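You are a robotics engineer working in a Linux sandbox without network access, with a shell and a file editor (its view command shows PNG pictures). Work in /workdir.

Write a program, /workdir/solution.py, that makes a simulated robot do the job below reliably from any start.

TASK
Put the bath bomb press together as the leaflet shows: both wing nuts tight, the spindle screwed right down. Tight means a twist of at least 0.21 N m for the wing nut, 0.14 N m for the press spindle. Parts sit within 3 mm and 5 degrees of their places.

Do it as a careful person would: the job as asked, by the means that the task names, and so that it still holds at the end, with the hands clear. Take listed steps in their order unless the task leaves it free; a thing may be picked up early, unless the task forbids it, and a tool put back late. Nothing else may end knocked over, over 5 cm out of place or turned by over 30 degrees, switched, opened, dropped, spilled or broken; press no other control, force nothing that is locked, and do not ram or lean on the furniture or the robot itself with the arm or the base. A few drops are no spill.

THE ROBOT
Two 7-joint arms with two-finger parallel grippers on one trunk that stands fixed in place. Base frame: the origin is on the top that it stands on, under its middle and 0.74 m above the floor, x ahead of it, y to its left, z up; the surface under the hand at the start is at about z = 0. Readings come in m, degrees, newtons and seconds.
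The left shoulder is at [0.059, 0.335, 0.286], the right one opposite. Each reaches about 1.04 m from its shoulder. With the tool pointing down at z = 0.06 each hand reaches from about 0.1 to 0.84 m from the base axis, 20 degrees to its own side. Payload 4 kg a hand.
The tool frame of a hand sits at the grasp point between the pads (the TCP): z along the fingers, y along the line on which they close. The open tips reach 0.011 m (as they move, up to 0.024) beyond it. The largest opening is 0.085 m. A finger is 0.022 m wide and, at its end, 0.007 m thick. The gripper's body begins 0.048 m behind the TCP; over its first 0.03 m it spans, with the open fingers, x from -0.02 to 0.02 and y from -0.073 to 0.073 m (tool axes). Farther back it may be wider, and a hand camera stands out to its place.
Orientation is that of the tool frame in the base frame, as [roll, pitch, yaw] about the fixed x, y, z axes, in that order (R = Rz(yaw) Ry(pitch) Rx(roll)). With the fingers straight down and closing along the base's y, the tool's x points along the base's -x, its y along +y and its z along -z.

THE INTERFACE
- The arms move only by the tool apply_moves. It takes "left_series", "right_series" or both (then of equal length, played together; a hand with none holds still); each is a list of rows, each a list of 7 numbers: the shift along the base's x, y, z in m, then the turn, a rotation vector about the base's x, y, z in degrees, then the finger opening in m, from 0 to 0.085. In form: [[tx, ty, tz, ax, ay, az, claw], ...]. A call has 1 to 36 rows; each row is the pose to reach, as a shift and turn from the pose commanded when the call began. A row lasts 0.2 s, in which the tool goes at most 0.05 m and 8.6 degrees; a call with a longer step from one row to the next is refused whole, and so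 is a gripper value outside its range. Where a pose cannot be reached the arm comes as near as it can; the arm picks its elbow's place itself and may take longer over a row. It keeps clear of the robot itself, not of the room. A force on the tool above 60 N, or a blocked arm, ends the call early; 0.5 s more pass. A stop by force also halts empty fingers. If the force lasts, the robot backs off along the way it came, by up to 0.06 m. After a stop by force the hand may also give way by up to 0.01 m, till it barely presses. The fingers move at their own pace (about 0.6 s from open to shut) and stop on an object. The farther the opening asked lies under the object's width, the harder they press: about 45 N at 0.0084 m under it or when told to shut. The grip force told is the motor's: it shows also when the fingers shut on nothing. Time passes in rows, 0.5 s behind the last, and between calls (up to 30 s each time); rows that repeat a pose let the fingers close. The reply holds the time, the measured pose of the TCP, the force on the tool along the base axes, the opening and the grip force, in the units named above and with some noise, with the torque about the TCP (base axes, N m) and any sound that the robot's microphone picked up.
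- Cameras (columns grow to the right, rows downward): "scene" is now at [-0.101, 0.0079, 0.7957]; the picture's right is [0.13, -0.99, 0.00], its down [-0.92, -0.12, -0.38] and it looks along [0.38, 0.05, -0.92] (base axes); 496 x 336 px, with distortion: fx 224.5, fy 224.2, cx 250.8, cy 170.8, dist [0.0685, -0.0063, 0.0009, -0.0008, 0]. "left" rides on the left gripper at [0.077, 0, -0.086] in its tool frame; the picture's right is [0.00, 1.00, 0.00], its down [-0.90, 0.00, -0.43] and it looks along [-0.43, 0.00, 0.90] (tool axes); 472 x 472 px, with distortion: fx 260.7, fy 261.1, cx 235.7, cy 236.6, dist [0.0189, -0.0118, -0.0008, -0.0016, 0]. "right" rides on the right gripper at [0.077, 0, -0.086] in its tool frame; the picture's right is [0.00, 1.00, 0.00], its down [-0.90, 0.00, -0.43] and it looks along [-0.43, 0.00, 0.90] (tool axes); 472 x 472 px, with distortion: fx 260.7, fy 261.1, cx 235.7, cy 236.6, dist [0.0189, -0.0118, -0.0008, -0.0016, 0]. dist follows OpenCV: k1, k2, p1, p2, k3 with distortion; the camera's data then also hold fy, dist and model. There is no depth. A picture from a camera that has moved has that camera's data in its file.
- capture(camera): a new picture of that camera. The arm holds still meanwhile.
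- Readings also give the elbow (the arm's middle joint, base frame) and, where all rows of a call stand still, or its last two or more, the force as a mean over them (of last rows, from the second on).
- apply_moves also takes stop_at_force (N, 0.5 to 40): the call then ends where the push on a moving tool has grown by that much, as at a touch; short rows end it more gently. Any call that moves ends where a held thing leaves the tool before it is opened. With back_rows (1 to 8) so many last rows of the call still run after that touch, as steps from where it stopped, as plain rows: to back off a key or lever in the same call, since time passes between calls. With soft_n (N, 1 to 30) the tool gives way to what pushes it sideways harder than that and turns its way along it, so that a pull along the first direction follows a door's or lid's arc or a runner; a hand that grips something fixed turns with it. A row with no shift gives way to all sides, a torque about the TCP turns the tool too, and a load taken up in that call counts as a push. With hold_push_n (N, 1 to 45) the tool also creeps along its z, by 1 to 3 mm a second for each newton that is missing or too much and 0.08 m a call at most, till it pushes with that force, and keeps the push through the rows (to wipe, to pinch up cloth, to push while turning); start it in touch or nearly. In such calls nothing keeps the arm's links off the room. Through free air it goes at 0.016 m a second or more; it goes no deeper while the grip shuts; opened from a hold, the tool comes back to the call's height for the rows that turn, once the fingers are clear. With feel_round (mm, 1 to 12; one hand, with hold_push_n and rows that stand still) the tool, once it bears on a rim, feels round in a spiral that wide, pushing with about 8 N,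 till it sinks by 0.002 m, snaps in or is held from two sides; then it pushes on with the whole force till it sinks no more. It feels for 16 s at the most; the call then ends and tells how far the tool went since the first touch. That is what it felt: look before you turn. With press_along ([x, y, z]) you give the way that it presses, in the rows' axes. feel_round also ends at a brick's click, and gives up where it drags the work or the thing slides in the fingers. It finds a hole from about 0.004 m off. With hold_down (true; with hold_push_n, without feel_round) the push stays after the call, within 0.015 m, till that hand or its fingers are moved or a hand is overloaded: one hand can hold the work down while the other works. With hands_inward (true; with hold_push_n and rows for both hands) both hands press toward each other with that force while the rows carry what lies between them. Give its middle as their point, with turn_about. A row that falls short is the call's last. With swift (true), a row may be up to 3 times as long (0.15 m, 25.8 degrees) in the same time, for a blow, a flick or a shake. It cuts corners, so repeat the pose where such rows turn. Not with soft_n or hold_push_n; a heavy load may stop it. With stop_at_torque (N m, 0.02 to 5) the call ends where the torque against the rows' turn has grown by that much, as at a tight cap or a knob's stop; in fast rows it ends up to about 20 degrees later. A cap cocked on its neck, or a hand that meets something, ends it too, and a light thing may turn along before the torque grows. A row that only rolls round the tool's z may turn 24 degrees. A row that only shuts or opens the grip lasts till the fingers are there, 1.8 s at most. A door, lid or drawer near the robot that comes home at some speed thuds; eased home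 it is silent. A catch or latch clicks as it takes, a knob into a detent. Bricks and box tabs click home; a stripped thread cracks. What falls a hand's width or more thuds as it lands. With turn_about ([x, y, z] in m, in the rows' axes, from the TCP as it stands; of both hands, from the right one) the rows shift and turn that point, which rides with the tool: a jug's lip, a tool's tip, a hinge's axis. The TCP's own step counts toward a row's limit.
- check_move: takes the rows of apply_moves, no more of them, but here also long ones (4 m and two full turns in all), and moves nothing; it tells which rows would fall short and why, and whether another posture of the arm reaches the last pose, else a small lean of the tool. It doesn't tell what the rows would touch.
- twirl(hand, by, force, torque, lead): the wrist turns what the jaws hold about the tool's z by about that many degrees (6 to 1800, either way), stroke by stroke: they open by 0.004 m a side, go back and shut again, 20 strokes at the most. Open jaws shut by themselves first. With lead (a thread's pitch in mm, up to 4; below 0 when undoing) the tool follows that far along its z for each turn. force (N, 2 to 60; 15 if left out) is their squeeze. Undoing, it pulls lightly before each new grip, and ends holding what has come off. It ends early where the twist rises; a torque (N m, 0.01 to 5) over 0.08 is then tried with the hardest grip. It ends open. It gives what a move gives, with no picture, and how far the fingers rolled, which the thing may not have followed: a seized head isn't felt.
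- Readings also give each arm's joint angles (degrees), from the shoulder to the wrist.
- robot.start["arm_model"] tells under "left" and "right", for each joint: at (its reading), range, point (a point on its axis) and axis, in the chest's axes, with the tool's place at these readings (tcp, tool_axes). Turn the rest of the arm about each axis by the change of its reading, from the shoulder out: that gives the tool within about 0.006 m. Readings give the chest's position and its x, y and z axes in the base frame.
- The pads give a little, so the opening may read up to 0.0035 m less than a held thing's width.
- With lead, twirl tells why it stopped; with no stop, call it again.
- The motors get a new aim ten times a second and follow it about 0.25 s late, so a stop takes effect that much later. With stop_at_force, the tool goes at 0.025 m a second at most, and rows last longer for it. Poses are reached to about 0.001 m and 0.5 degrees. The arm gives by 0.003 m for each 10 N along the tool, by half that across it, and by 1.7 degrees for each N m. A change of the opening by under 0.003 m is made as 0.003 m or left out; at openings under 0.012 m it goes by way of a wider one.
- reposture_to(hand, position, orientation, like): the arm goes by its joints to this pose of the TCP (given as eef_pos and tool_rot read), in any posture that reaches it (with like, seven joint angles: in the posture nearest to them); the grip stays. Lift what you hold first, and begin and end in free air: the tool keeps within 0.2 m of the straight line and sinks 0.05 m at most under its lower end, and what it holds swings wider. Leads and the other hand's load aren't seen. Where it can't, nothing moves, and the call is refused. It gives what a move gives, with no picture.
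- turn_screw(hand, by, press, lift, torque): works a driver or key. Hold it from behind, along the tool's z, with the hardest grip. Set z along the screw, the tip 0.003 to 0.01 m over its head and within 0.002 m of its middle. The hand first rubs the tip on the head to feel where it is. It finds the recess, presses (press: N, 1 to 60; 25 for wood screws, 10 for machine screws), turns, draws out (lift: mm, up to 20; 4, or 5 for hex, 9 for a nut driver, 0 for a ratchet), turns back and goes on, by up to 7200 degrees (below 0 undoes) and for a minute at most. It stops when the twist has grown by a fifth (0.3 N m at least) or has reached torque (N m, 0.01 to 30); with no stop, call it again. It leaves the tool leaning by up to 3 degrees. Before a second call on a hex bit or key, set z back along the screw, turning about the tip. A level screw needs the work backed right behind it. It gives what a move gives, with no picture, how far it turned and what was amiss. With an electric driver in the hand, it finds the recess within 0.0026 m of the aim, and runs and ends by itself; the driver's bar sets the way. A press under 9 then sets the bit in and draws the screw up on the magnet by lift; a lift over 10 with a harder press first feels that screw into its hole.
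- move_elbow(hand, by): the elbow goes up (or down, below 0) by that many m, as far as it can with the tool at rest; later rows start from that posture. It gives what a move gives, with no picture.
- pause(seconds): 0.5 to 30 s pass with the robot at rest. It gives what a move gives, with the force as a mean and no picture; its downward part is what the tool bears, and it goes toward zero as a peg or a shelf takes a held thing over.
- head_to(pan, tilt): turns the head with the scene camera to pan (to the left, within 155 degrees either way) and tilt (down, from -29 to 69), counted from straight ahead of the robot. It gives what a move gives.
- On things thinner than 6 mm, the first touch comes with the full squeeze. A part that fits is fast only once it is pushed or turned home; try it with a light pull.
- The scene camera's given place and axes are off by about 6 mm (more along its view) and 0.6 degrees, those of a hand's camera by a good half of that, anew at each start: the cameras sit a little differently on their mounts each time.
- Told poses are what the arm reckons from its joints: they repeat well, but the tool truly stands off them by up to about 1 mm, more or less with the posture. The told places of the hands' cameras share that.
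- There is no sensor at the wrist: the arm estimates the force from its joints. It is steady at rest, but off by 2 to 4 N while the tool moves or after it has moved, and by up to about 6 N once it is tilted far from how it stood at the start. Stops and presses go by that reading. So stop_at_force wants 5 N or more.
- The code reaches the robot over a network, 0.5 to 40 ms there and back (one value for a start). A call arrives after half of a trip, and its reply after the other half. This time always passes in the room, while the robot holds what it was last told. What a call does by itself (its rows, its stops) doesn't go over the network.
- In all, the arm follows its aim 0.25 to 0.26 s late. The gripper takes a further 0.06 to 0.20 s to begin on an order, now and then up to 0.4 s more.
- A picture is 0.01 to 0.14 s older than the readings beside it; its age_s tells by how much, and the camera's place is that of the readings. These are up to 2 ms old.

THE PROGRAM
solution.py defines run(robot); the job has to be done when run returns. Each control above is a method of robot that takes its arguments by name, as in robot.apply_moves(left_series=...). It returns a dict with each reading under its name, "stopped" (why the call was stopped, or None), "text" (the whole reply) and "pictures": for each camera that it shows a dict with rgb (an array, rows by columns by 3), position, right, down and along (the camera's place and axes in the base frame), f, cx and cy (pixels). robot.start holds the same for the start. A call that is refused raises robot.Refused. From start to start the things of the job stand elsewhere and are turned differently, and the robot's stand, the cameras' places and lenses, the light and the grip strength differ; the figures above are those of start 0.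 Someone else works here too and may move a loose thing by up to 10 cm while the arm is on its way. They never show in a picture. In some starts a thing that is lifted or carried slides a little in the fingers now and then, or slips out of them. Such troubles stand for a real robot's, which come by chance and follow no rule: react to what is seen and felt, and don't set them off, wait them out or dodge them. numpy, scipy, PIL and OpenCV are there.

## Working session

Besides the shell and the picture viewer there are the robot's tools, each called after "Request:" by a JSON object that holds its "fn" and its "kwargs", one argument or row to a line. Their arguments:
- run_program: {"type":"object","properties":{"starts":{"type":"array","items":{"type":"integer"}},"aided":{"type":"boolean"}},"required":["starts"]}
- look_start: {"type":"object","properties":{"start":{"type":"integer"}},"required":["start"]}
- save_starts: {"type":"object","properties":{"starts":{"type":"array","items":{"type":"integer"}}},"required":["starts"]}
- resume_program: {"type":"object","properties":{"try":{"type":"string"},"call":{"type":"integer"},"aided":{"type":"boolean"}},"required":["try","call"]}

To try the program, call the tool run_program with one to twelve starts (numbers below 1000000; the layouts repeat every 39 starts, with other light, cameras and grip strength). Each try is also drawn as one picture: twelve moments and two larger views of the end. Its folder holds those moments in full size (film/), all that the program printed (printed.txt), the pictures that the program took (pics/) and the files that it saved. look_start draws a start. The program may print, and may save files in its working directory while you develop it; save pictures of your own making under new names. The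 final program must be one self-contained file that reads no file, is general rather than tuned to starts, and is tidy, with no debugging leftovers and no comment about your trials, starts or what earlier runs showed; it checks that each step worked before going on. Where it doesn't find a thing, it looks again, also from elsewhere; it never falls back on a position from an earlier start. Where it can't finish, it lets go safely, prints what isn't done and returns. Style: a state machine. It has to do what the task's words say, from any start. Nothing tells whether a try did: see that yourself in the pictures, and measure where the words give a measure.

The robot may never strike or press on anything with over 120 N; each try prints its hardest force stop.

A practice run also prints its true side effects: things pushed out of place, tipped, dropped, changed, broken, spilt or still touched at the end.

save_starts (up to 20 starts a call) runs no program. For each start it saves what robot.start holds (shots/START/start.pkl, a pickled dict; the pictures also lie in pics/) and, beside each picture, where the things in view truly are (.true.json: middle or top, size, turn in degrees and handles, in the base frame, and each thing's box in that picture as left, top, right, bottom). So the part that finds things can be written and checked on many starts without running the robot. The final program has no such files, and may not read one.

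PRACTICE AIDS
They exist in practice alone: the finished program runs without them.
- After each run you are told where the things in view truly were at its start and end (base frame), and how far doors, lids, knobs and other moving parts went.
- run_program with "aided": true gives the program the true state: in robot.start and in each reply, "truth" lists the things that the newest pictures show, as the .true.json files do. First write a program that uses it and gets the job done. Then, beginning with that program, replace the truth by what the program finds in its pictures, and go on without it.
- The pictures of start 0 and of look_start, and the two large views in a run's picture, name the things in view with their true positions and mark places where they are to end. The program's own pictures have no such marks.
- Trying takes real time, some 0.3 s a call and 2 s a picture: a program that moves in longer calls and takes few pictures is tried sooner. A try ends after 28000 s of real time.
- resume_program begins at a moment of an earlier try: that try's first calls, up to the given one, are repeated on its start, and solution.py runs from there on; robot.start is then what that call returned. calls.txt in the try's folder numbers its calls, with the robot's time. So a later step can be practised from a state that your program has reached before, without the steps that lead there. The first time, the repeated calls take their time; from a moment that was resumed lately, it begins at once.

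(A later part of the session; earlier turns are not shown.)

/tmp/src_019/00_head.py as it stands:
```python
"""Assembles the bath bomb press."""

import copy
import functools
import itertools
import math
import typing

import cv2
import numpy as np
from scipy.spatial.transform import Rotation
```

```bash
        part.pose = part.squared(self.place)
        if site.in_press:
            part.pose = part.pose @ pose(-Z * part.kind.drop)
        elif tilt_of(part.pose) < 35:
            part.pose = self.scene.rested(part, about(part.pose[:3, 3], turn_of(swing_onto(part.pose[:3, 2], Z))) @ part.pose)
        arm.set_opening(self.plan.grasps.width + 10)
        self.held = None
        arm.move(backed(arm.pose, 35), 8)
        return self.verify if site.in_press else self.locate

    def verify(self):
        """Sees that the part sits in its place."""
        arm, part, scene = self.arm, self.part, self.scene
        above = shifted(arm.pose, 45 * Z)
        views = self.look((above, vantage(arm, above, part.middle, arm.opening, self.obstacles(arm))))
        part.in_press = True
        self.measure_base(views)
        merit, part.pose = scene.judge(part, part.pose, views, IN_PRESS, (5, 3, 2, 1.5, 1.5))
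        self.note("seen", merit, self.seat, part.pose, views)
        if merit < 0.15 or np.linalg.norm(part.middle - carry(self.seat, part.shape.middle)) > 3 or tilt_of(part.pose) > 4:
            part.in_press = False
            return self.locate
        self.step, self.states = self.step + 1, 0
        return self.choose

    def recover(self):
        """Gets clear after a setback: has another go with what is in the hand, or looks over the table again."""
        arm, part = self.arm, self.part
        if self.holding:
            self.misses += 1
            site = table_site(self.scene, part, self.plan.grasps.pose, self.spots(arm.pose[:3, 3], [arm]))
            if self.misses > 5 or (self.misses > 2 and site is None):
                return self.lower
            if self.misses > 2:
                self.plan = self.plan._replace(site=site)
            return self.survey if self.base_lost else self.carry
        if self.held is not None:
            lost, self.held = arm.pose @ self.held, None
            arm.set_opening(self.plan.grasps.width + 10)
            if self.plan.site.in_press and not part.kind.thread and np.linalg.norm((lost - self.seat)[:2, 3]) < 4:
                part.pose = shifted(lost, (self.seat - lost)[:3, 3])
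                return self.verify
        if arm is not None:
            arm.move(backed(arm.pose, 30), 8)
        return self.survey

    def lower(self):
        """As a last resort, sets the part down on whatever is under it."""
        arm, self.held = self.arm, None
        arm.feel(shifted(arm.pose, -Z * arm.pose[2, 3]), 5, 7)
        arm.set_opening(self.plan.grasps.width + 10)
        return self.recover

    def finish(self):
        if self.step < len(STEPS):
            print(f"Not done ({self.trouble}):", ", ".join(name for name, _ in STEPS[self.step:]))
        for arm in self.rig.arms:
            if apart(arm.pose, arm.home)[0] > 20:
                arm.travel(arm.home, self.obstacles(arm))


def run(robot):
    Job(robot).run()
E
python3 - <<'E'
def sub(f,a,b,n=1):
    s=open(f).read(); assert a in s,(f,a); open(f,'w').write(s.replace(a,b,n))
sub('src/80_job.py','''        self.merit, self.trouble = 0.0, "it took too many tries"''','''        self.merit, self.base_lost, self.trouble = 0.0, False, "it took too many tries"''')
f='src/45_parts.py'
sub(f,'''    thread: Thread = None
''','''    guide: str = None  # the part that it has to be lined up with, if not the base
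    thread: Thread = None
''')
sub(f,'''usual=ON_AN_EDGE, fallen=((90, 0),)),''','''usual=ON_AN_EDGE, fallen=((90, 0),), guide="lower die"),''')
sub(f,'''fallen=((90, 0), (130, 0), (180, 0))),''','''fallen=((90, 0), (130, 0), (180, 0)), guide="sleeve"),''')
sub(f,'''thread=Thread(158, 4, 180, 64, 0.14))}''','''guide="cross bar", thread=Thread(158, 4, 180, 64, 0.14))}''')
f='dev/devtools.py'
s=open(f).read()
s=s.replace("'guide':what=='guide' and self.guide().shape}","'guide':what=='guide' and self.scene.part(self.part.kind.guide).shape}").replace("'guide':what=='guide' and self.guide()}","'guide':what=='guide' and self.scene.part(self.part.kind.guide)}")
s=s.replace("[s for s in self.scene.solids({","[s for s in self.scene.standing({").replace("}.get(what) or self.part)[1:]]","}.get(what) or self.part)]")
s=s.replace("press {p.site.in_press}')","to {p.site.anchor.name} {p.site.in_press}')")
s=s[:s.index('def dev_loop')]+'''def dev_loop(job,state):
    job.survey_=job.survey; first=[state]
    class Start:
        pass
    src=Job.run
    while state:
        job.states+=1
        if job.states>getattr(job,'most',MOST_STATES) and job.held is None: state=job.finish
        try: state=job.enter(state)
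        except Setback as e: print('    SETBACK',e); job.trouble=str(e); state=job.recover if state!=job.finish else None
def run(robot):
    job,state=dev_job(robot); job.most=45; dev_loop(job,state)
'''.replace('''    job.survey_=job.survey; first=[state]
    class Start:
        pass
    src=Job.run
''','')
open(f,'w').write(s)
E
cat > dev/tplan.py <<'E'
# offline: plan every step of every layout from the true poses
exec(open('/workdir/dev/load.py').read())
class Fake:
    Refused=Exception
    def __init__(s,k): s.start=pickle.load(open(f'/workdir/shots/{k}/start.pkl','rb'))
SIGN=int(os.environ.get('SIGN',1))
def true_job(k):
    job=Job(Fake(k)); sc=job.scene; th=[]
    for f in glob.glob(f'/workdir/shots/{k}/pics/*.true.json'):
        for t in json.load(open(f))['things']:
            if not any(t['name']==u['name'] and np.allclose(t['centre'],u['centre'],atol=.003) for u in th): th.append(t)
    for a in job.rig.arms: a.mount=MOUNT0
    for x in [sc.base,sc.leaflet,sc.bar_board,sc.die_board,*sc.parts]:
        T=find(th,NAMES[x.name])
        if not T: continue
        t=T[0]; th.remove(t); R=turn(Z*t['yaw'])@turn(X*t['tilt']*SIGN)
        p=pose(1000*np.array(t['centre'])-R@x.shape.middle,R)
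        if x.name=='wing nut' and t['tilt']>60:
            best=None
            for roll in (0,8,-8,15,-15,19,-19):
                q=p@spun(Z*roll); g=height_over(carry(q,x.shape.skin),sc.floors())
                if best is None or (best[0]<-1.2 and g>best[0]): best=(g,q)
            p=shifted(best[1],-Z*best[0])
        else:
            low=carry(p,x.shape.skin)[:,2].min(); p[2,3]+=(8 if t['foot_top_z'][0]>.0015 and t['foot_top_z'][0]<.01 else max(0,round(1000*t['foot_top_z'][0])))-low
        x.pose=x.squared(p) if isinstance(x,Part) else p
    return job
def play(job,steps):
    o=''
    for job.step in steps:
        try: job.choose()
        except Setback: o+=' ?'; job.part=next(p for p in job.scene.parts if p.name==STEPS[job.step][0] and not p.in_press)
        for rep in range(5 if job.part.pose is not None else 0):
            p=job.plan_onward(job.part) or job.plan_aside()
            if p is None:
                q=plan_push(job.rig.arms,job.part,job.scene.solids(job.part)); o+=f' {job.part.name[:4]}:'+('push' if q else 'NONE')
                if not q: break
                job.part.pose=shifted(job.part.pose,.85*(q[2]-q[1])[:3,3]); continue
            i=next(berths(p.arm,p.held,p.grasps.width,p.site,job.scene.solids(job.part)))[1]; place=p.site.anchor.pose@p.site.places[i]
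            if p.cost>12 or lean_of(p.tool)>20 or not p.site.in_press: o+=f' {job.part.name[:4]}:{p.arm.side[0]}{p.cost:.0f}/w{p.grasps.width:.0f}/{lean_of(p.tool):.0f}>{lean_of(place@inverse(p.held)):.0f}'+('' if p.site.in_press else p.site.anchor.name[:3])
            if p.site.in_press: break
            if tilt_of(place)<35: place=job.scene.rested(job.part,about(place[:3,3],turn_of(swing_onto(place[:3,2],Z)))@place)
            job.part.pose=place
        kind=job.part.kind; job.part.pose=job.seat; job.part.in_press=True
    return o
if __name__=='__main__':
  for k in map(int,sys.argv[1:]):
    job=true_job(k); t0=time.time(); _print(f'{k}:',play(job,range(len(STEPS))),f'{time.time()-t0:.0f}s',flush=True)
E
nproc; cd /tmp && time (seq 0 38 | OMP_NUM_THREADS=1 xargs -P 8 -n 1 python3 /workdir/dev/tplan.py 2>&1 | sort -n | cut -c1-260)
```

```text
2
0:  wing:r24/w33/0>78bas wing:r25/w33/0>66bas spin:r28/w48/30>60bar 13s
1:  wing:r25/w33/0>78bas wing:push wing:r24/w33/0>78bas 14s
2:  ? wing:r7/w9/0>3tab wing:r24/w33/0>63bas spin:r24/w48/30>60bar 13s
3:  rise:l8/w58/8>8tab wing:l9/w9/0>9tab wing:l24/w33/0>75bas wing:r9/w9/0>3tab wing:r23/w33/0>75bas spin:r26/w48/23>52bar 22s
4:  wing:r28/w33/0>66bas wing:l27/w33/0>78bas spin:r25/w48/30>60bar 14s
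5:  rise:r23/w58/22>22tab uppe:l15/w18/15>15 wing:l28/w33/0>66bas spin:r8/w47/0>0tab spin:r38/w48/30>60bar 26s
6:  wing:r10/w9/0>3tab wing:l26/w33/0>75bas wing:r8/w9/0>3tab wing:r30/w33/0>63bas spin:r4/w21/0>0tab spin:r25/w48/38>52bar 22s
7:  wing:r27/w33/0>66bas wing:push wing:push wing:l33/w33/0>78bas spin:r2/w21/0>0tab spin:r24/w48/30>60bar 19s
8:  lowe:l10/w48/15>15tab wing:l28/w33/0>78bas spin:r2/w21/0>0tab spin:r25/w48/30>60bar 26s
9:  wing:l26/w33/0>78bas wing:r28/w33/0>66bas spin:r25/w48/45>45bar 20s
10:  rise:l19/w58/37>30tab rise:l2/w58/0>0tab rise:l2/w58/0>0tab rise:l2/w58/0>0tab rise:l2/w58/0>0tab ? spri:l15/w20/23>23 wing:l3/w14/0>0bas wing:r3/w14/0>0bas wing:r3/w14/0>0bas wing:r3/w14/0>0bas wing:r3/w14/0>0bas wing:r24/w33/0>78bas spin:l6/w55/0>0tab s
11:  uppe:l11/w18/36>23 wing:l35/w33/0>66bas spin:r25/w48/45>45bar 18s
12:  wing:l9/w9/0>8tab wing:r23/w33/0>75bas wing:r25/w33/0>78bas spin:r2/w21/0>0tab spin:r25/w48/30>60bar 21s
13:  lowe:l12/w48/8>8 spri:l13/w20/15>15 wing:l26/w33/0>78bas wing:r8/w9/0>3tab wing:r24/w33/0>75bas spin:r5/w47/0>0tab spin:r27/w48/30>60bar 24s
14:  slee:l14/w56/15>15 wing:l8/w9/0>3tab wing:r23/w33/0>75bas wing:l31/w33/0>66bas spin:r6/w16/0>0tab spin:r25/w48/38>53bar 26s
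15:  lowe:l12/w48/13>7 wing:r25/w33/0>66bas spin:r4/w21/0>0tab spin:r25/w48/45>45bar 17s
16:  spin:r6/w55/0>0tab spin:r25/w48/45>45bar 13s
17:  rise:r9/w58/8>8tab lowe:l12/w48/8>8 wing:r11/w9/0>15tab wing:l23/w33/0>75bas wing:r24/w33/0>66bas spin:r2/w21/0>0tab spin:r24/w48/38>52bar 27s
18:  wing:push wing:r18/w33/0>61bas wing:r25/w33/0>78bas spin:r22/w48/13>60bar 21s
19:  lowe:r12/w48/8>8 plat:l14/w40/0>0 wing:l13/w9/0>8tab wing:r23/w33/0>75bas wing:r25/w33/0>78bas spin:r7/w17/0>0tab spin:r25/w48/37>53bar 19s
20:  wing:l25/w33/0>78bas wing:r30/w33/0>78bas spin:r2/w20/0>0tab spin:r25/w48/30>60bar 18s
21:  wing:r11/w9/0>10tab wing:r23/w33/0>75bas spin:r25/w48/30>60bar 12s
22:  lowe:l10/w48/15>15tab wing:push wing:l12/w9/0>15tab wing:r23/w33/0>75bas wing:r25/w33/0>66bas spin:r30/w48/30>60bar 26s
23:  lowe:r19/w48/8>8 wing:r31/w33/0>66bas spin:r27/w48/23>60bar 16s
24:  wing:r25/w33/0>66bas wing:r30/w33/0>66bas spin:r5/w55/0>0tab spin:r24/w48/37>52bar 26s
25:  wing:r24/w33/0>78bas wing:l11/w9/0>3tab wing:r23/w33/0>75bas spin:r5/w21/0>0tab spin:r21/w48/15>60bar 23s
26:  rise:r12/w58/10>0 uppe:r13/w18/15>15 wing:push wing:r28/w32/0>75bas wing:r35/w33/0>78bas spin:r25/w48/15>60bar 27s
27:  rise:l7/w58/8>8tab ? wing:r23/w33/0>78bas wing:l30/w33/0>66bas spin:l26/w48/30>60bar 27s
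28:  wing:r24/w33/0>78bas wing:r29/w33/0>78bas 14s
29:  ? ? wing:r23/w33/0>74bas spin:r22/w48/23>52bar 14s
30:  rise:r9/w58/8>8tab wing:r24/w33/0>66bas wing:l9/w9/0>3tab wing:r25/w33/0>75bas spin:r2/w21/0>0tab spin:l28/w48/38>52bar 30s
31:  uppe:l13/w18/27>23 wing:l26/w33/0>78bas spin:r23/w48/23>53bar 21s
32:  lowe:l7/w48/11>15tab wing:l23/w33/0>78bas wing:l32/w33/0>78bas spin:r5/w55/0>0tab spin:r24/w48/45>45bar 26s
33:  wing:push wing:r22/w33/0>66bas wing:r12/w9/0>8tab wing:l29/w33/0>75bas spin:r8/w20/0>0tab spin:r22/w48/30>45bar 27s
34:  uppe:l7/w18/27>15 wing:r30/w33/0>66bas wing:l25/w33/0>66bas spin:r23/w48/30>60bar 19s
35:  wing:l26/w33/0>66bas spin:l7/w55/0>0tab spin:r21/w48/15>60bar 19s
36:  wing:r30/w33/0>66bas wing:r10/w9/0>3tab wing:r23/w33/0>75bas spin:r6/w21/0>0tab spin:r22/w48/15>60bar 20s
37:  lowe:l6/w48/11>15tab wing:r24/w33/0>78bas wing:r24/w33/0>78bas spin:l26/w48/15>60bar 18s
38:  wing:r26/w33/0>78bas wing:r27/w33/0>78bas spin:r1/w21/0>0tab spin:r25/w48/45>45bar 12s
real	2m2.992s
user	3m56.351s
sys	0m3.421s
```

```bash
cd /workdir && wc -l src/*.py dev/*.py && cat src/00_head.py src/10_geometry.py src/20_hand.py
```

```text
    12 src/00_head.py
   206 src/10_geometry.py
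    93 src/20_hand.py
   261 src/30_vision.py
    47 src/32_mount.py
    90 src/34_search.py
    88 src/40_things.py
    78 src/45_parts.py
   228 src/50_arm.py
   203 src/60_scene.py
   330 src/70_plans.py
   435 src/80_job.py
     8 dev/build.py
    95 dev/devtools.py
    12 dev/e1.py
    15 dev/e10.py
    12 dev/e11.py
    10 dev/e12.py
    11 dev/e13.py
    34 dev/e2.py
    24 dev/e3.py
    27 dev/e4.py
    19 dev/e5.py
    13 dev/e6.py
    14 dev/e7.py
    13 dev/e8.py
    13 dev/e9.py
    97 dev/fingers.py
    99 dev/load.py
    14 dev/looks.py
    15 dev/montage.py
     7 dev/pk.py
    17 dev/show.py
    48 dev/tplan.py
    14 dev/tsurvey.py
    53 dev/xlib.py
  2755 total
"""Assembles the bath bomb press."""

import copy
import functools
import heapq
import itertools
import math
import typing

import cv2
import numpy as np
from scipy.spatial.transform import Rotation
# ---------------------------------------------------------------- geometry
# Lengths are in mm, angles in degrees; a pose is a 4 x 4 matrix.

X, Y, Z = np.eye(3)


def unit(v):
    return v / np.maximum(np.linalg.norm(v, axis=-1, keepdims=True), 1e-9)


def cross(a, b):
    return a[..., (1, 2, 0)] * b[..., (2, 0, 1)] - a[..., (2, 0, 1)] * b[..., (1, 2, 0)]


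def turn(vector):
    return cv2.Rodrigues(np.radians(vector))[0]


def turn_of(matrix):
    return Rotation.from_matrix(matrix).as_rotvec(degrees=True)


def pose(place=(0, 0, 0), axes=None):
    result = np.eye(4)
    result[:3, 3] = place
    if axes is not None:
        result[:3, :3] = axes
    return result


def spun(vector):
    return pose(axes=turn(vector))


def inverse(p):
    return pose(-p[:3, :3].T @ p[:3, 3], p[:3, :3].T)


def carry(p, points):
    return np.asarray(points, float) @ p[:3, :3].T + p[:3, 3]


def shifted(p, shift):
    return pose(p[:3, 3] + shift, p[:3, :3])


def apart(a, b):
    """Distance and angle between two poses."""
    return (np.linalg.norm(a[:3, 3] - b[:3, 3]),
            np.linalg.norm(turn_of(a[:3, :3] @ b[:3, :3].T)))


def between(a, b, share):
    return pose(a[:3, 3] + share * (b[:3, 3] - a[:3, 3]),
                turn(share * turn_of(b[:3, :3] @ a[:3, :3].T)) @ a[:3, :3])


def line(a, b, step, angle=8.0):
    """Poses on the straight way from a (left out) to b."""
    distance, swing = apart(a, b)
    count = max(1, math.ceil(max(distance / step, swing / angle)))
    return [between(a, b, k / count) for k in range(1, count + 1)]


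def tilt_of(p):
    return math.degrees(math.acos(np.clip(p[2, 2], -1, 1)))


def yaw_of(p):
    return math.degrees(math.atan2(p[1, 0], p[0, 0]))


def wrap(angle, period=360.0):
    return (angle + period / 2) % period - period / 2


def swing_onto(a, b):
    """The least turn that takes direction a to direction b."""
    axis = cross(a, b)
    if np.linalg.norm(axis) < 1e-9 and a @ b < 0:
        return turn(180 * unit(cross(a, X if abs(a[0]) < 0.9 else Y)))
    return turn(unit(axis) * math.degrees(math.atan2(np.linalg.norm(axis), a @ b)))


def pointing_down(yaw):
    """Tool axes with the fingers straight down and the camera on the side of yaw."""
    return turn(Z * yaw) @ np.diag([1.0, -1.0, -1.0])


def lean_and_yaw(tool):
    """A tool's axes as a yaw while pointing down, followed by a lean (a rotation vector)."""
    lean = swing_onto(-Z, tool[:3, 2])
    return turn_of(lean), yaw_of(lean.T @ tool[:3, :3])


def about(point, vector):
    """The motion that turns things about a point."""
    return pose(point) @ spun(vector) @ pose(-np.asarray(point))


class Solid:
    """A box, or a cylinder about its z (a tube if it has a bore)."""

    def __init__(self, frame, half, is_round=False, bore=0.0):
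        self.frame, self.half = frame, np.asarray(half, float)
        self.is_round, self.bore = is_round, bore

    def at(self, p):
        return Solid(p @ self.frame, self.half, self.is_round, self.bore)

    def bounds(self):
        reach = np.abs(self.frame[:3, :3]) @ self.half
        return [*(self.frame[:3, 3] - reach).tolist(), *(self.frame[:3, 3] + reach).tolist()]

    def local(self, points):
        return (points - self.frame[:3, 3]) @ self.frame[:3, :3]

    def distance(self, points):
        x, y, z = np.abs(self.local(points)).T
        if self.is_round:
            radius = np.hypot(x, y)
            gaps = [radius - self.half[0], self.bore - radius if self.bore else -1e3, z - self.half[2]]
        else:
            gaps = [x - self.half[0], y - self.half[1], z - self.half[2]]
        outside = np.sqrt(sum(np.maximum(gap, 0) ** 2 for gap in gaps))
        return outside + np.minimum(functools.reduce(np.maximum, gaps), 0)

    def hides(self, points, eye, slack=0.0):
        """Which of the points does the solid, shrunk by slack, hide from the eye?"""
        start = self.local(points)
        way = self.local(eye) - start
        way[np.abs(way) < 1e-9] = 1e-9
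        half = np.maximum(self.half - slack, 0.01)
        flat = slice(2, 3) if self.is_round else slice(0, 3)
        ends = np.stack([(sign * half[flat] - start[:, flat]) / way[:, flat] for sign in (-1, 1)])
        enter, leave = np.maximum(ends.min(0).max(1), 0), np.minimum(ends.max(0).min(1), 1)
        if not self.is_round:
            return enter < leave
        a, b = (way[:, :2] ** 2).sum(1), (way[:, :2] * start[:, :2]).sum(1)

        def crossing(radius):
            root = np.sqrt(np.maximum(b * b - a * ((start[:, :2] ** 2).sum(1) - radius ** 2), 0))
            return (-b - root) / a, (-b + root) / a

        first, last = crossing(half[0])
        enter, leave = np.maximum(enter, first), np.minimum(leave, last)
        if not self.bore:
            return enter < leave
        first, last = crossing(self.bore + slack)
        return (enter < leave) & ((enter < first) | (leave > last))

    def skin(self, spacing):
        """Points all over the surface."""
        def marks(h):
            return np.linspace(-h, h, max(2, math.ceil(2 * h / spacing) + 1))

        if self.is_round:
            radius, height = self.half[0], self.half[2]
            rings = [(radius, z) for z in marks(height)]
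            rings += [(r, z) for r in np.arange(radius - spacing, self.bore, -spacing)
                      for z in (-height, height)]
            points = np.concatenate([circle(r, z, max(6, math.ceil(6.3 * r / spacing)))
                                     for r, z in rings])
        else:
            points = np.stack(np.meshgrid(*map(marks, self.half)), -1).reshape(-1, 3)
            points = points[(np.abs(points) >= self.half - 1e-6).any(1)]
        return carry(self.frame, points)


def circle(radius, z, count):
    angles = np.arange(count) * 2 * np.pi / count
    return np.stack([radius * np.cos(angles), radius * np.sin(angles), np.full(count, z)], -1)


def box(xs, ys, zs):
    spans = np.array([xs, ys, zs], float)
    return Solid(pose(spans.mean(1)), np.abs(spans[:, 1] - spans[:, 0]) / 2)


def cylinder(radius, low, high, x=0.0, y=0.0, bore=0.0):
    return Solid(pose((x, y, (low + high) / 2)), (radius, radius, (high - low) / 2), True, bore)


def rod(a, b, radius):
    return Solid(pose((a + b) / 2, swing_onto(Z, unit(b - a))), (radius, radius, np.linalg.norm(b - a) / 2), True)


def clearance(points, solids, limit=40.0):
    """The least distance from the points to the solids, up to a limit."""
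    low, high = points.min(0).tolist(), points.max(0).tolist()
    for solid in solids:
        x0, y0, z0, x1, y1, z1 = solid.bounds
        if max(x0 - high[0], y0 - high[1], z0 - high[2], low[0] - x1, low[1] - y1, low[2] - z1) < limit:
            limit = min(limit, float(solid.distance(points).min()))
    return limit


def height_over(points, floors):
    """How high the lowest of the points stands over the level boxes under it."""
    gaps = [math.inf]
    for floor in floors:
        local = floor.local(points)
        over = (np.abs(local[:, :2]) < floor.half[:2] - 2).all(1) & (local[:, 2] > -floor.half[2] - 2)
        gaps.extend(local[over, 2] - floor.half[2])
    return min(gaps)
# ---------------------------------------------------------------- the robot's shape and reach

FULL_OPENING = 85.0


def tip_reach(opening):
    """How far the fingertips stand beyond the TCP."""
    return math.sqrt(57.0 ** 2 - (opening / 2 - 6) ** 2) - 32.8


def finger_solids(opening):
    inner, tip = opening / 2, tip_reach(opening)
    spans = [((-11, 11), (inner, inner + 7.5), (tip - 38, tip)),
             ((-9, 9), (inner + 7, inner + 14), (tip - 40, tip - 7)),
             ((-20, 20), (max(inner, 5), inner + 31), (tip - 55, tip - 37)),
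             ((-20, 20), (8, 62 + opening / 7), (-92, tip - 52))]
    return [box(xs, side * np.array(ys), zs) for xs, ys, zs in spans for side in (-1, 1)]


BODY_SOLIDS = [box((-20, 20), (-22, 22), (-60, -48)), box((-30, 30), (-43, 43), (-102, -58)),
               cylinder(39, -150, -100), box((62, 99), (-15, 15), (-116, -79)), box((36, 66), (-8, 8), (-124, -100)),
               box((36, 80), (-48, 48), (-162, -133)), box((-59, -36), (-19, 19), (-119, -80)),
               cylinder(46, -350, -150)]


@functools.lru_cache(maxsize=None)
def hand_skin(opening):
    """Groups of points that stand for the hand in the tool frame, each with the mm to add to its gaps.

    The pads, which are placed exactly, get a bonus; the wrist is given by its axis.
    """
    fingers = finger_solids(opening)
    return ((np.concatenate([s.skin(4.5) for s in fingers[:4]]), 3.1),
            (np.concatenate([s.skin(10) for s in fingers[4:] + BODY_SOLIDS[:2]]), 0.0),
            (np.concatenate([s.skin(12) for s in BODY_SOLIDS[2:-1]] + [circle(46, -150, 20)]), 0.0),
            (np.linspace((0, 0, -175), (0, 0, -325), 8), -46.0))


def hand_gap(tool, opening, solids, limit=25.0):
    """How near the hand comes to the solids, up to a limit."""
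    for points, bonus in hand_skin(round(opening)):
        limit = clearance(carry(tool, points), solids, limit - bonus) + bonus
    return limit


def euler_zyz(r):
    """Angles about z, y and z, of the two sets the one whose last is nearer to 0."""
    first, last = math.atan2(r[1, 2], r[0, 2]), math.atan2(r[2, 1], -r[2, 0])
    angles = np.degrees([first, math.acos(np.clip(r[2, 2], -1, 1)), last])
    return angles if abs(angles[2]) <= 90 else wrap(angles * [1, -1, 1] + [180, 0, 180])


class Chain:
    """An arm's kinematics: three joints at the shoulder, an elbow, three at the wrist."""

    def __init__(self, model, chest):
        self.points, self.axes = [], []
        moved = chest
        for point, axis, angle in zip(model["point"], model["axis"], model["at"]):
            point, axis = 1000 * np.array(point), unit(np.array(axis))
            self.points.append(carry(moved, point))
            self.axes.append(moved[:3, :3] @ axis)
            moved = moved @ pose(point) @ spun(-angle * axis) @ pose(-point)
        self.stretched = moved @ pose(1000 * np.array(model["tcp"]), np.array(model["tool_axes"]).T)
        self.limits = np.array(model["range"], float)
        self.signs = np.sign(np.sum(self.axes, axis=1))
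        self.shoulder = np.array([*self.points[0][:2], self.points[1][2]])
        self.upper = self.points[3][2] - self.points[1][2]
        self.fore = self.points[5][2] - self.points[3][2]
        self.hand = self.stretched[2, 3] - self.points[5][2]

    def solve(self, tool):
        """Joint angles and the forearm's ends, with the elbow at its top; None if out of reach."""
        wrist = tool[:3, 3] - self.hand * tool[:3, 2]
        span = np.linalg.norm(wrist - self.shoulder)
        along = (wrist - self.shoulder) / span
        foot = (self.upper ** 2 - self.fore ** 2 + span ** 2) / (2 * span)
        if foot >= self.upper:
            return None
        elbow = self.shoulder + along * foot + unit(Z - along * along[2]) * math.sqrt(self.upper ** 2 - foot ** 2)
        upper, fore = unit(elbow - self.shoulder), unit(wrist - elbow)
        hinge = unit(cross(upper, fore))
        at_shoulder = np.stack([cross(hinge, upper), hinge, upper], 1)
        at_elbow = np.stack([cross(hinge, fore), hinge, fore], 1)
        at_wrist = at_elbow.T @ tool[:3, :3] @ self.stretched[:3, :3].T
        bend = math.degrees(math.acos(np.clip(upper @ fore, -1, 1)))
        joints = np.r_[euler_zyz(at_shoulder), bend, -euler_zyz(at_wrist.T)[::-1]]
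        return joints * self.signs, elbow, wrist

    def slack(self, joints):
        """Degrees left to the nearest end of a joint's range, or to a straight elbow or wrist."""
        room = np.minimum(joints - self.limits[:, 0], self.limits[:, 1] - joints)
        return min(*room[:6], room[6] / 2, joints[3] - 20, joints[5] - 8)
```

```bash
cd /workdir && cat src/45_parts.py src/50_arm.py
```

```text
class Grip(typing.NamedTuple):
    """The pads take a part on both sides of a point of its axis."""
    height: float
    width: float
    yaws: tuple
    depth: float  # how far the fingertips reach past that point
    spare: float  # and how much of that may be given up

    def tool(self, yaw, pitch):
        """The tool's pose in the part's frame."""
        return (pose(Z * self.height, turn(Z * yaw) @ turn(Y * pitch) @ pointing_down(0))
                @ pose(Z * (self.depth - tip_reach(self.width))))


class Thread(typing.NamedTuple):
    start: float  # the height of the part's foot where the thread takes
    pitch: float
    stroke: float  # the turn from one grip to the next
    opening: float  # that lets the fingers pass round the part
    tight: float  # N m; the job asks for that much at least


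class Kind(typing.NamedTuple):
    """A kind of part and how it goes into the press; heights are of its foot over the base's."""
    shape: Shape
    grips: tuple
    entry: float  # where it first meets the press
    seat: float
    period: float = 0.0  # the turn after which it looks the same, 0 if it is round
    flips: bool = False  # whether it is the same upside down
    usual: tuple = ((0, 0),)  # tilt and roll of the ways in which it is likely to lie
    fallen: tuple = ()  # and of those after a fall
    floors: tuple = (0.0, BOARD_TOP)
    drop: float = 0.0  # how far above its seat it is let go
    guide: str = None  # the part that it has to be lined up with, if not the base
    thread: Thread = None


ALL_ROUND = tuple(range(0, 360, 20))
ON_AN_EDGE = ((0, 0), (13, 0))
KINDS = {
    "riser ring": Kind(RING, (Grip(7, 58, ALL_ROUND, 5, 6),), PIN_TOP, 16, flips=True,
                       usual=ON_AN_EDGE, fallen=((30, 0), (90, 0))),
    "lower die": Kind(LOWER_DIE, (Grip(21, 48, ALL_ROUND, 13, 7),), PIN_TOP, 30,
                      usual=ON_AN_EDGE, fallen=((90, 0), (180, 0))),
    "sleeve": Kind(SLEEVE, (Grip(44, 56, ALL_ROUND, 15, 9),), 68, 30, flips=True,
                   usual=ON_AN_EDGE, fallen=((90, 0),), guide="lower die"),
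    "upper die": Kind(UPPER_DIE, (Grip(40, 18, ALL_ROUND, 8.5, 6), Grip(16, 48, ALL_ROUND, 10, 6)), 92, 68,
                      usual=ON_AN_EDGE, fallen=((90, 0), (130, 0), (180, 0)), guide="sleeve"),
    "spring": Kind(SPRING, (Grip(84, 20, ALL_ROUND, 12, 6),), STUD_TOP, 16, flips=True, fallen=((90, 0),), drop=17),
    "platen": Kind(PLATEN, (Grip(4, 40, (0, 180), 10, 10),), STUD_TOP, 118, 180, flips=True,
                   floors=(RAIL_TOP, 0.0)),
    "cross bar": Kind(CROSS_BAR, (Grip(7, 30, (0, 180), 11, 9),), STUD_TOP, SHOULDER, 180,
                      floors=(RAIL_TOP, 0.0)),
    "wing nut": Kind(WING_NUT, (Grip(5, 14, (0, 180), 3, 2), Grip(14, 33, (90, 270), 7, 4)),
                     STUD_TOP, BAR_TOP, 180, usual=((0, 0), (90, 0), (90, 15), (90, -15), (116, 0)),
                     thread=Thread(162, 1, 180, 44, 0.21)),
    "spindle": Kind(SPINDLE, (Grip(68, 41, tuple(range(0, 360, 60)), 13, 9),
                              Grip(68, 48, tuple(range(30, 360, 60)), 13, 8)),
                    160, 128, 60, usual=((0, 0), (90, 0), (76, 0)), fallen=((180, 0), (90, 30), (76, 30)),
                    guide="cross bar", thread=Thread(158, 4, 180, 64, 0.14))}

# The leaflet's steps: the part and its place along the base.
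STEPS = (("riser ring", 0.0), ("lower die", 0.0), ("sleeve", 0.0), ("upper die", 0.0),
         *(("spring", x) for x in POSTS), ("platen", 0.0), ("cross bar", 0.0),
         *(("wing nut", x) for x in POSTS), ("spindle", 0.0))


def rests(shape, ways, floors, period):
    """Poses in which a shape rests on the floors, turned in steps that the search can tell apart."""
    step = np.clip(400 / np.abs(shape.skin[:, :2]).max(), 3.0, 15.0)
    poses = []
    for tilt, roll in ways:
        lying = spun(X * tilt) @ spun(Z * roll)
        low = carry(lying, shape.skin)[:, 2].min()
        yaws = np.arange(0, 360, 45 if 0 < tilt < 45 else min(step, 10)) if tilt % 180 else np.arange(0, period or 1, step)
        poses += [shifted(spun(Z * yaw) @ lying, Z * (floor - low)) for yaw in yaws for floor in floors]
    return poses
# ---------------------------------------------------------------- moving an arm

JOINT_SLACK = 3.0


class Setback(Exception):
    """A step did not go as it should; the state machine looks again and retries."""


def rows_of(poses, start, opening):
    """Rows for the poses; their turns go on past a half turn without a jump."""
    rows, last = [], np.zeros(3)
    for p in poses:
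        vector = turn_of(p[:3, :3] @ start[:3, :3].T)
        last = min(vector, vector - 360 * unit(vector), key=lambda v: np.linalg.norm(v - last))
        rows.append([*((p[:3, 3] - start[:3, 3]) / 1000).tolist(), *last.tolist(), opening / 1000])
    return rows


def paced(corners, step):
    """The way through the corners as rows no longer than step."""
    fine = [p for pair in itertools.pairwise(corners) for p in line(*pair, step / 4, 2.0)]
    kept = [corners[0]]
    for here, after in itertools.pairwise(fine):
        distance, swing = apart(after, kept[-1])
        if distance > step or swing > 8.0:
            kept.append(here)
    return [*kept[1:], corners[-1]]


class Arm:
    def __init__(self, rig, side):
        self.rig, self.side = rig, side
        start = rig.robot.start
        chest = pose(1000 * np.array(start["chest position"]), np.array(start["chest axes"]).T)
        self.chain = Chain(start["arm_model"][side], chest)
        self.outward = 1.0 if side == "left" else -1.0
        self.home = pose((300, self.outward * 540, 330), pointing_down(self.outward * 50))
        self.opening = FULL_OPENING
        self.mount = self.white = None

    def reading(self, name):
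        return np.array(self.rig.readings[f"{self.side}_{name}"], float)

    @property
    def pose(self):
        axes = Rotation.from_euler("xyz", self.reading("tool_rot"), degrees=True).as_matrix()
        return pose(1000 * self.reading("eef_pos"), axes)

    @property
    def width(self):
        return 1000 * float(self.reading("gripper_width"))

    @property
    def twist(self):
        return float(self.reading("ft_torque")[2])

    @property
    def solids(self):
        tool, elbow = self.pose, 1000 * self.reading("elbow")
        wrist = tool[:3, 3] - self.chain.hand * tool[:3, 2]
        hand = [solid.at(tool) for solid in finger_solids(self.width) + BODY_SOLIDS]
        return [*hand, rod(wrist, elbow, 55), rod(elbow, self.chain.shoulder, 55)]

    def snap(self):
        return self.rig.robot.capture(camera=self.side)["pictures"][self.side], self.pose, self.width

    def calibrate(self, snaps):
        """Learns the camera's place and colour cast from pictures taken with the fingers open."""
        pictures = [picture for picture, _, _ in snaps]
        self.mount, seen = true_mount(pictures, inverse(snaps[0][1]) @ told_camera(pictures[0]))
        self.white = np.median([white_of(picture) for picture in pictures], 0)
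        return seen > 0.5

    def view(self, snap=None):
        picture, tool, width = snap or self.snap()
        blinds = [solid.at(tool) for solid in finger_solids(width) + BODY_SOLIDS[:2]]
        return View(picture, tool @ self.mount, self.white, blinds)

    def play(self, poses, **options):
        """Goes through the poses, one a row; tells why it stopped, if it did."""
        aim = self.pose
        while poses:
            rows = rows_of(poses[:36], aim, self.opening)
            stopped = self.rig.call("apply_moves", **{self.side + "_series": rows}, **options)
            if stopped:
                return stopped
            aim, poses = poses[:36][-1], poses[36:]
        return None

    def move(self, goal, step=20.0, **options):
        return self.play(line(self.pose, goal, step), **options)

    def feel(self, goal, step, force, near=3.0):
        """Goes toward the goal until something stands firmly in the way; tells how far it is short."""
        for _ in range(4):
            start = self.pose
            stopped = self.play(line(start, goal, step), stop_at_force=force)
            if not stopped or apart(self.pose, goal)[0] < near or apart(self.pose, start)[0] < 2:
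                break
        return apart(self.pose, goal)[0]

    def settle(self, goal, weights=(1, 1, 0.3)):
        """Takes up the error that a move leaves; the joints move in small jerks, so it may take a few goes."""
        for _ in range(4):
            error = (self.pose - goal)[:3, 3]
            if np.linalg.norm(error * weights) < 0.4 and apart(self.pose, goal)[1] < 0.5:
                return
            self.play(line(self.pose, goal, 8.0))

    def set_opening(self, opening):
        self.opening = float(np.clip(opening, 0, FULL_OPENING))
        self.play([self.pose])

    def can_play(self, poses):
        every = math.ceil(len(poses) / 36)
        rows = rows_of(poses[::-1][::every][::-1], self.pose, self.opening)
        try:
            reply = self.rig.robot.check_move(**{self.side + "_series": rows})
        except self.rig.robot.Refused:
            return False
        return "short" not in reply["text"]

    def slack(self, tools, solids=()):
        """The degrees that the joints have to spare on the way through the poses; below 0 if none."""
        least, last = 90.0, None
        for tool in tools:
            solved = self.chain.solve(tool)
            if solved is None or (last is not None and np.abs(solved[0] - last).max() > 120):
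                return -1.0
            last, elbow, wrist = solved
            least = min(least, self.chain.slack(last) - JOINT_SLACK)
            if least < 0 or clearance(np.linspace(elbow, wrist, 8), solids, 70) < 60:
                return -1.0
        return least

    def effort(self, a, b):
        """The most that a joint has to turn between two poses."""
        solved = [self.chain.solve(p) for p in (a, b)]
        return np.abs(solved[0][0] - solved[1][0]).max() if all(solved) else 360.0

    def swings(self, goal):
        """The turns about the vertical that take the hand to the goal within its last joint's range."""
        start = self.pose
        bearings = [math.degrees(math.atan2(*(p[:3, 3] - self.chain.hand * p[:3, 2] - self.chain.shoulder)[1::-1]))
                    for p in (start, goal)]
        joint_now, last_joint = (-self.chain.signs[6] * joints[6]
                                 for joints in (self.reading("joint angles"), self.chain.solve(goal)[0]))
        likely = wrap(bearings[1] - bearings[0]) + last_joint - joint_now
        swing = likely + wrap(lean_and_yaw(goal)[1] - lean_and_yaw(start)[1] - likely)
        return [swing] if abs(last_joint) < 135 else [swing, swing - math.copysign(360, last_joint)]

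    def routes(self, goal, swing, solids, load):
        """Clear ways to the goal, lowest first: up, across (at need turning over the table's middle) and down."""
        opening = max(self.opening, self.width)

        def gap(tool):
            hand = hand_gap(tool, opening, solids)
            return hand if load is None else min(hand, clearance(carry(tool, load), solids, 25) + 8)

        start = self.pose
        (lean, yaw), (last_lean, _) = lean_and_yaw(start), lean_and_yaw(goal)
        shares = np.linspace(0, 1, 2 + int((abs(swing) + np.linalg.norm(last_lean - lean)) / 20))
        axes = [turn(lean + share * (last_lean - lean)) @ pointing_down(yaw + share * swing) for share in shares]
        margin = min(18.0, gap(start) - 1.5, gap(goal) - 1.5)
        heights = np.arange(min(start[2, 3], goal[2, 3]), 460, 30)
        for by_the_middle, height in itertools.product((False, True), heights):
            a, b = (p[:3, 3] + Z * max(0, height - p[2, 3]) for p in (start, goal))
            across = [pose(a + share * (b - a), r) for share, r in zip(shares, axes)]
            if by_the_middle:
                middle = (340, np.clip(a[1] + b[1], -400, 400) / 3, height)
                across = [across[0], *(pose(middle, r) for r in axes), across[-1]]
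            corners = [start, *across, goal]
            way = paced(corners, 14.0)
            ends = [min(apart(p, start)[0], apart(p, goal)[0]) for p in way]
            if (all(gap(p) >= min(18.0, max(margin, end / 6)) for p, end in zip(way, ends))
                    and all(map(self.chain.solve, way))):
                yield corners

    def travel(self, goal, solids, then=(), load=None):
        """Goes round the solids to the goal, in a posture that also serves the poses after it."""
        if self.chain.solve(goal) is None:
            raise Setback(f"the {self.side} arm cannot reach its goal")
        choices = (itertools.islice(self.routes(goal, swing, solids, load), 0, 9, 2) for swing in self.swings(goal))
        for corners in itertools.chain.from_iterable(choices):
            way = paced(corners, 40.0 if load is None else 28.0)
            if self.can_play([*way, *then]):
                self.play(way)
                break
        else:
            self.detour(goal, solids, then, load)
        distance, swing = apart(self.pose, goal)
        if distance > 5 or swing > 3:
            raise Setback(f"the {self.side} arm did not arrive")
        sag = self.chain.solve(goal)[1][2] - 1000 * self.reading("elbow")[2]
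        if sag > 15:
            self.rig.call("move_elbow", hand=self.side, by=sag / 1000)

    def detour(self, goal, solids, then, load):
        """Changes the posture high above the work, then comes down to the goal."""
        a, b = (shifted(p, Z * max(0, 360 - p[2, 3])) for p in (self.pose, goal))
        solved = self.chain.solve(b)
        if solved is None or self.move(a):
            return
        angles = Rotation.from_matrix(b[:3, :3]).as_euler("xyz", degrees=True)
        self.rig.call("reposture_to", hand=self.side, position=(b[:3, 3] / 1000).tolist(),
                      orientation=angles.tolist(), like=solved[0].tolist())
        way = line(self.pose, goal, 28.0)
        if self.can_play([*way, *then]):
            self.play(way)


class Rig:
    """The robot, with its newest readings."""

    def __init__(self, robot):
        self.robot, self.readings = robot, robot.start
        self.arms = (Arm(self, "left"), Arm(self, "right"))

    def other(self, arm):
        return self.arms[arm is self.arms[0]]

    def call(self, name, **arguments):
        try:
            self.readings = getattr(self.robot, name)(**arguments)
        except self.robot.Refused as refusal:
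            raise Setback(f"{name} was refused: {refusal}") from refusal
        return self.readings["stopped"]
```

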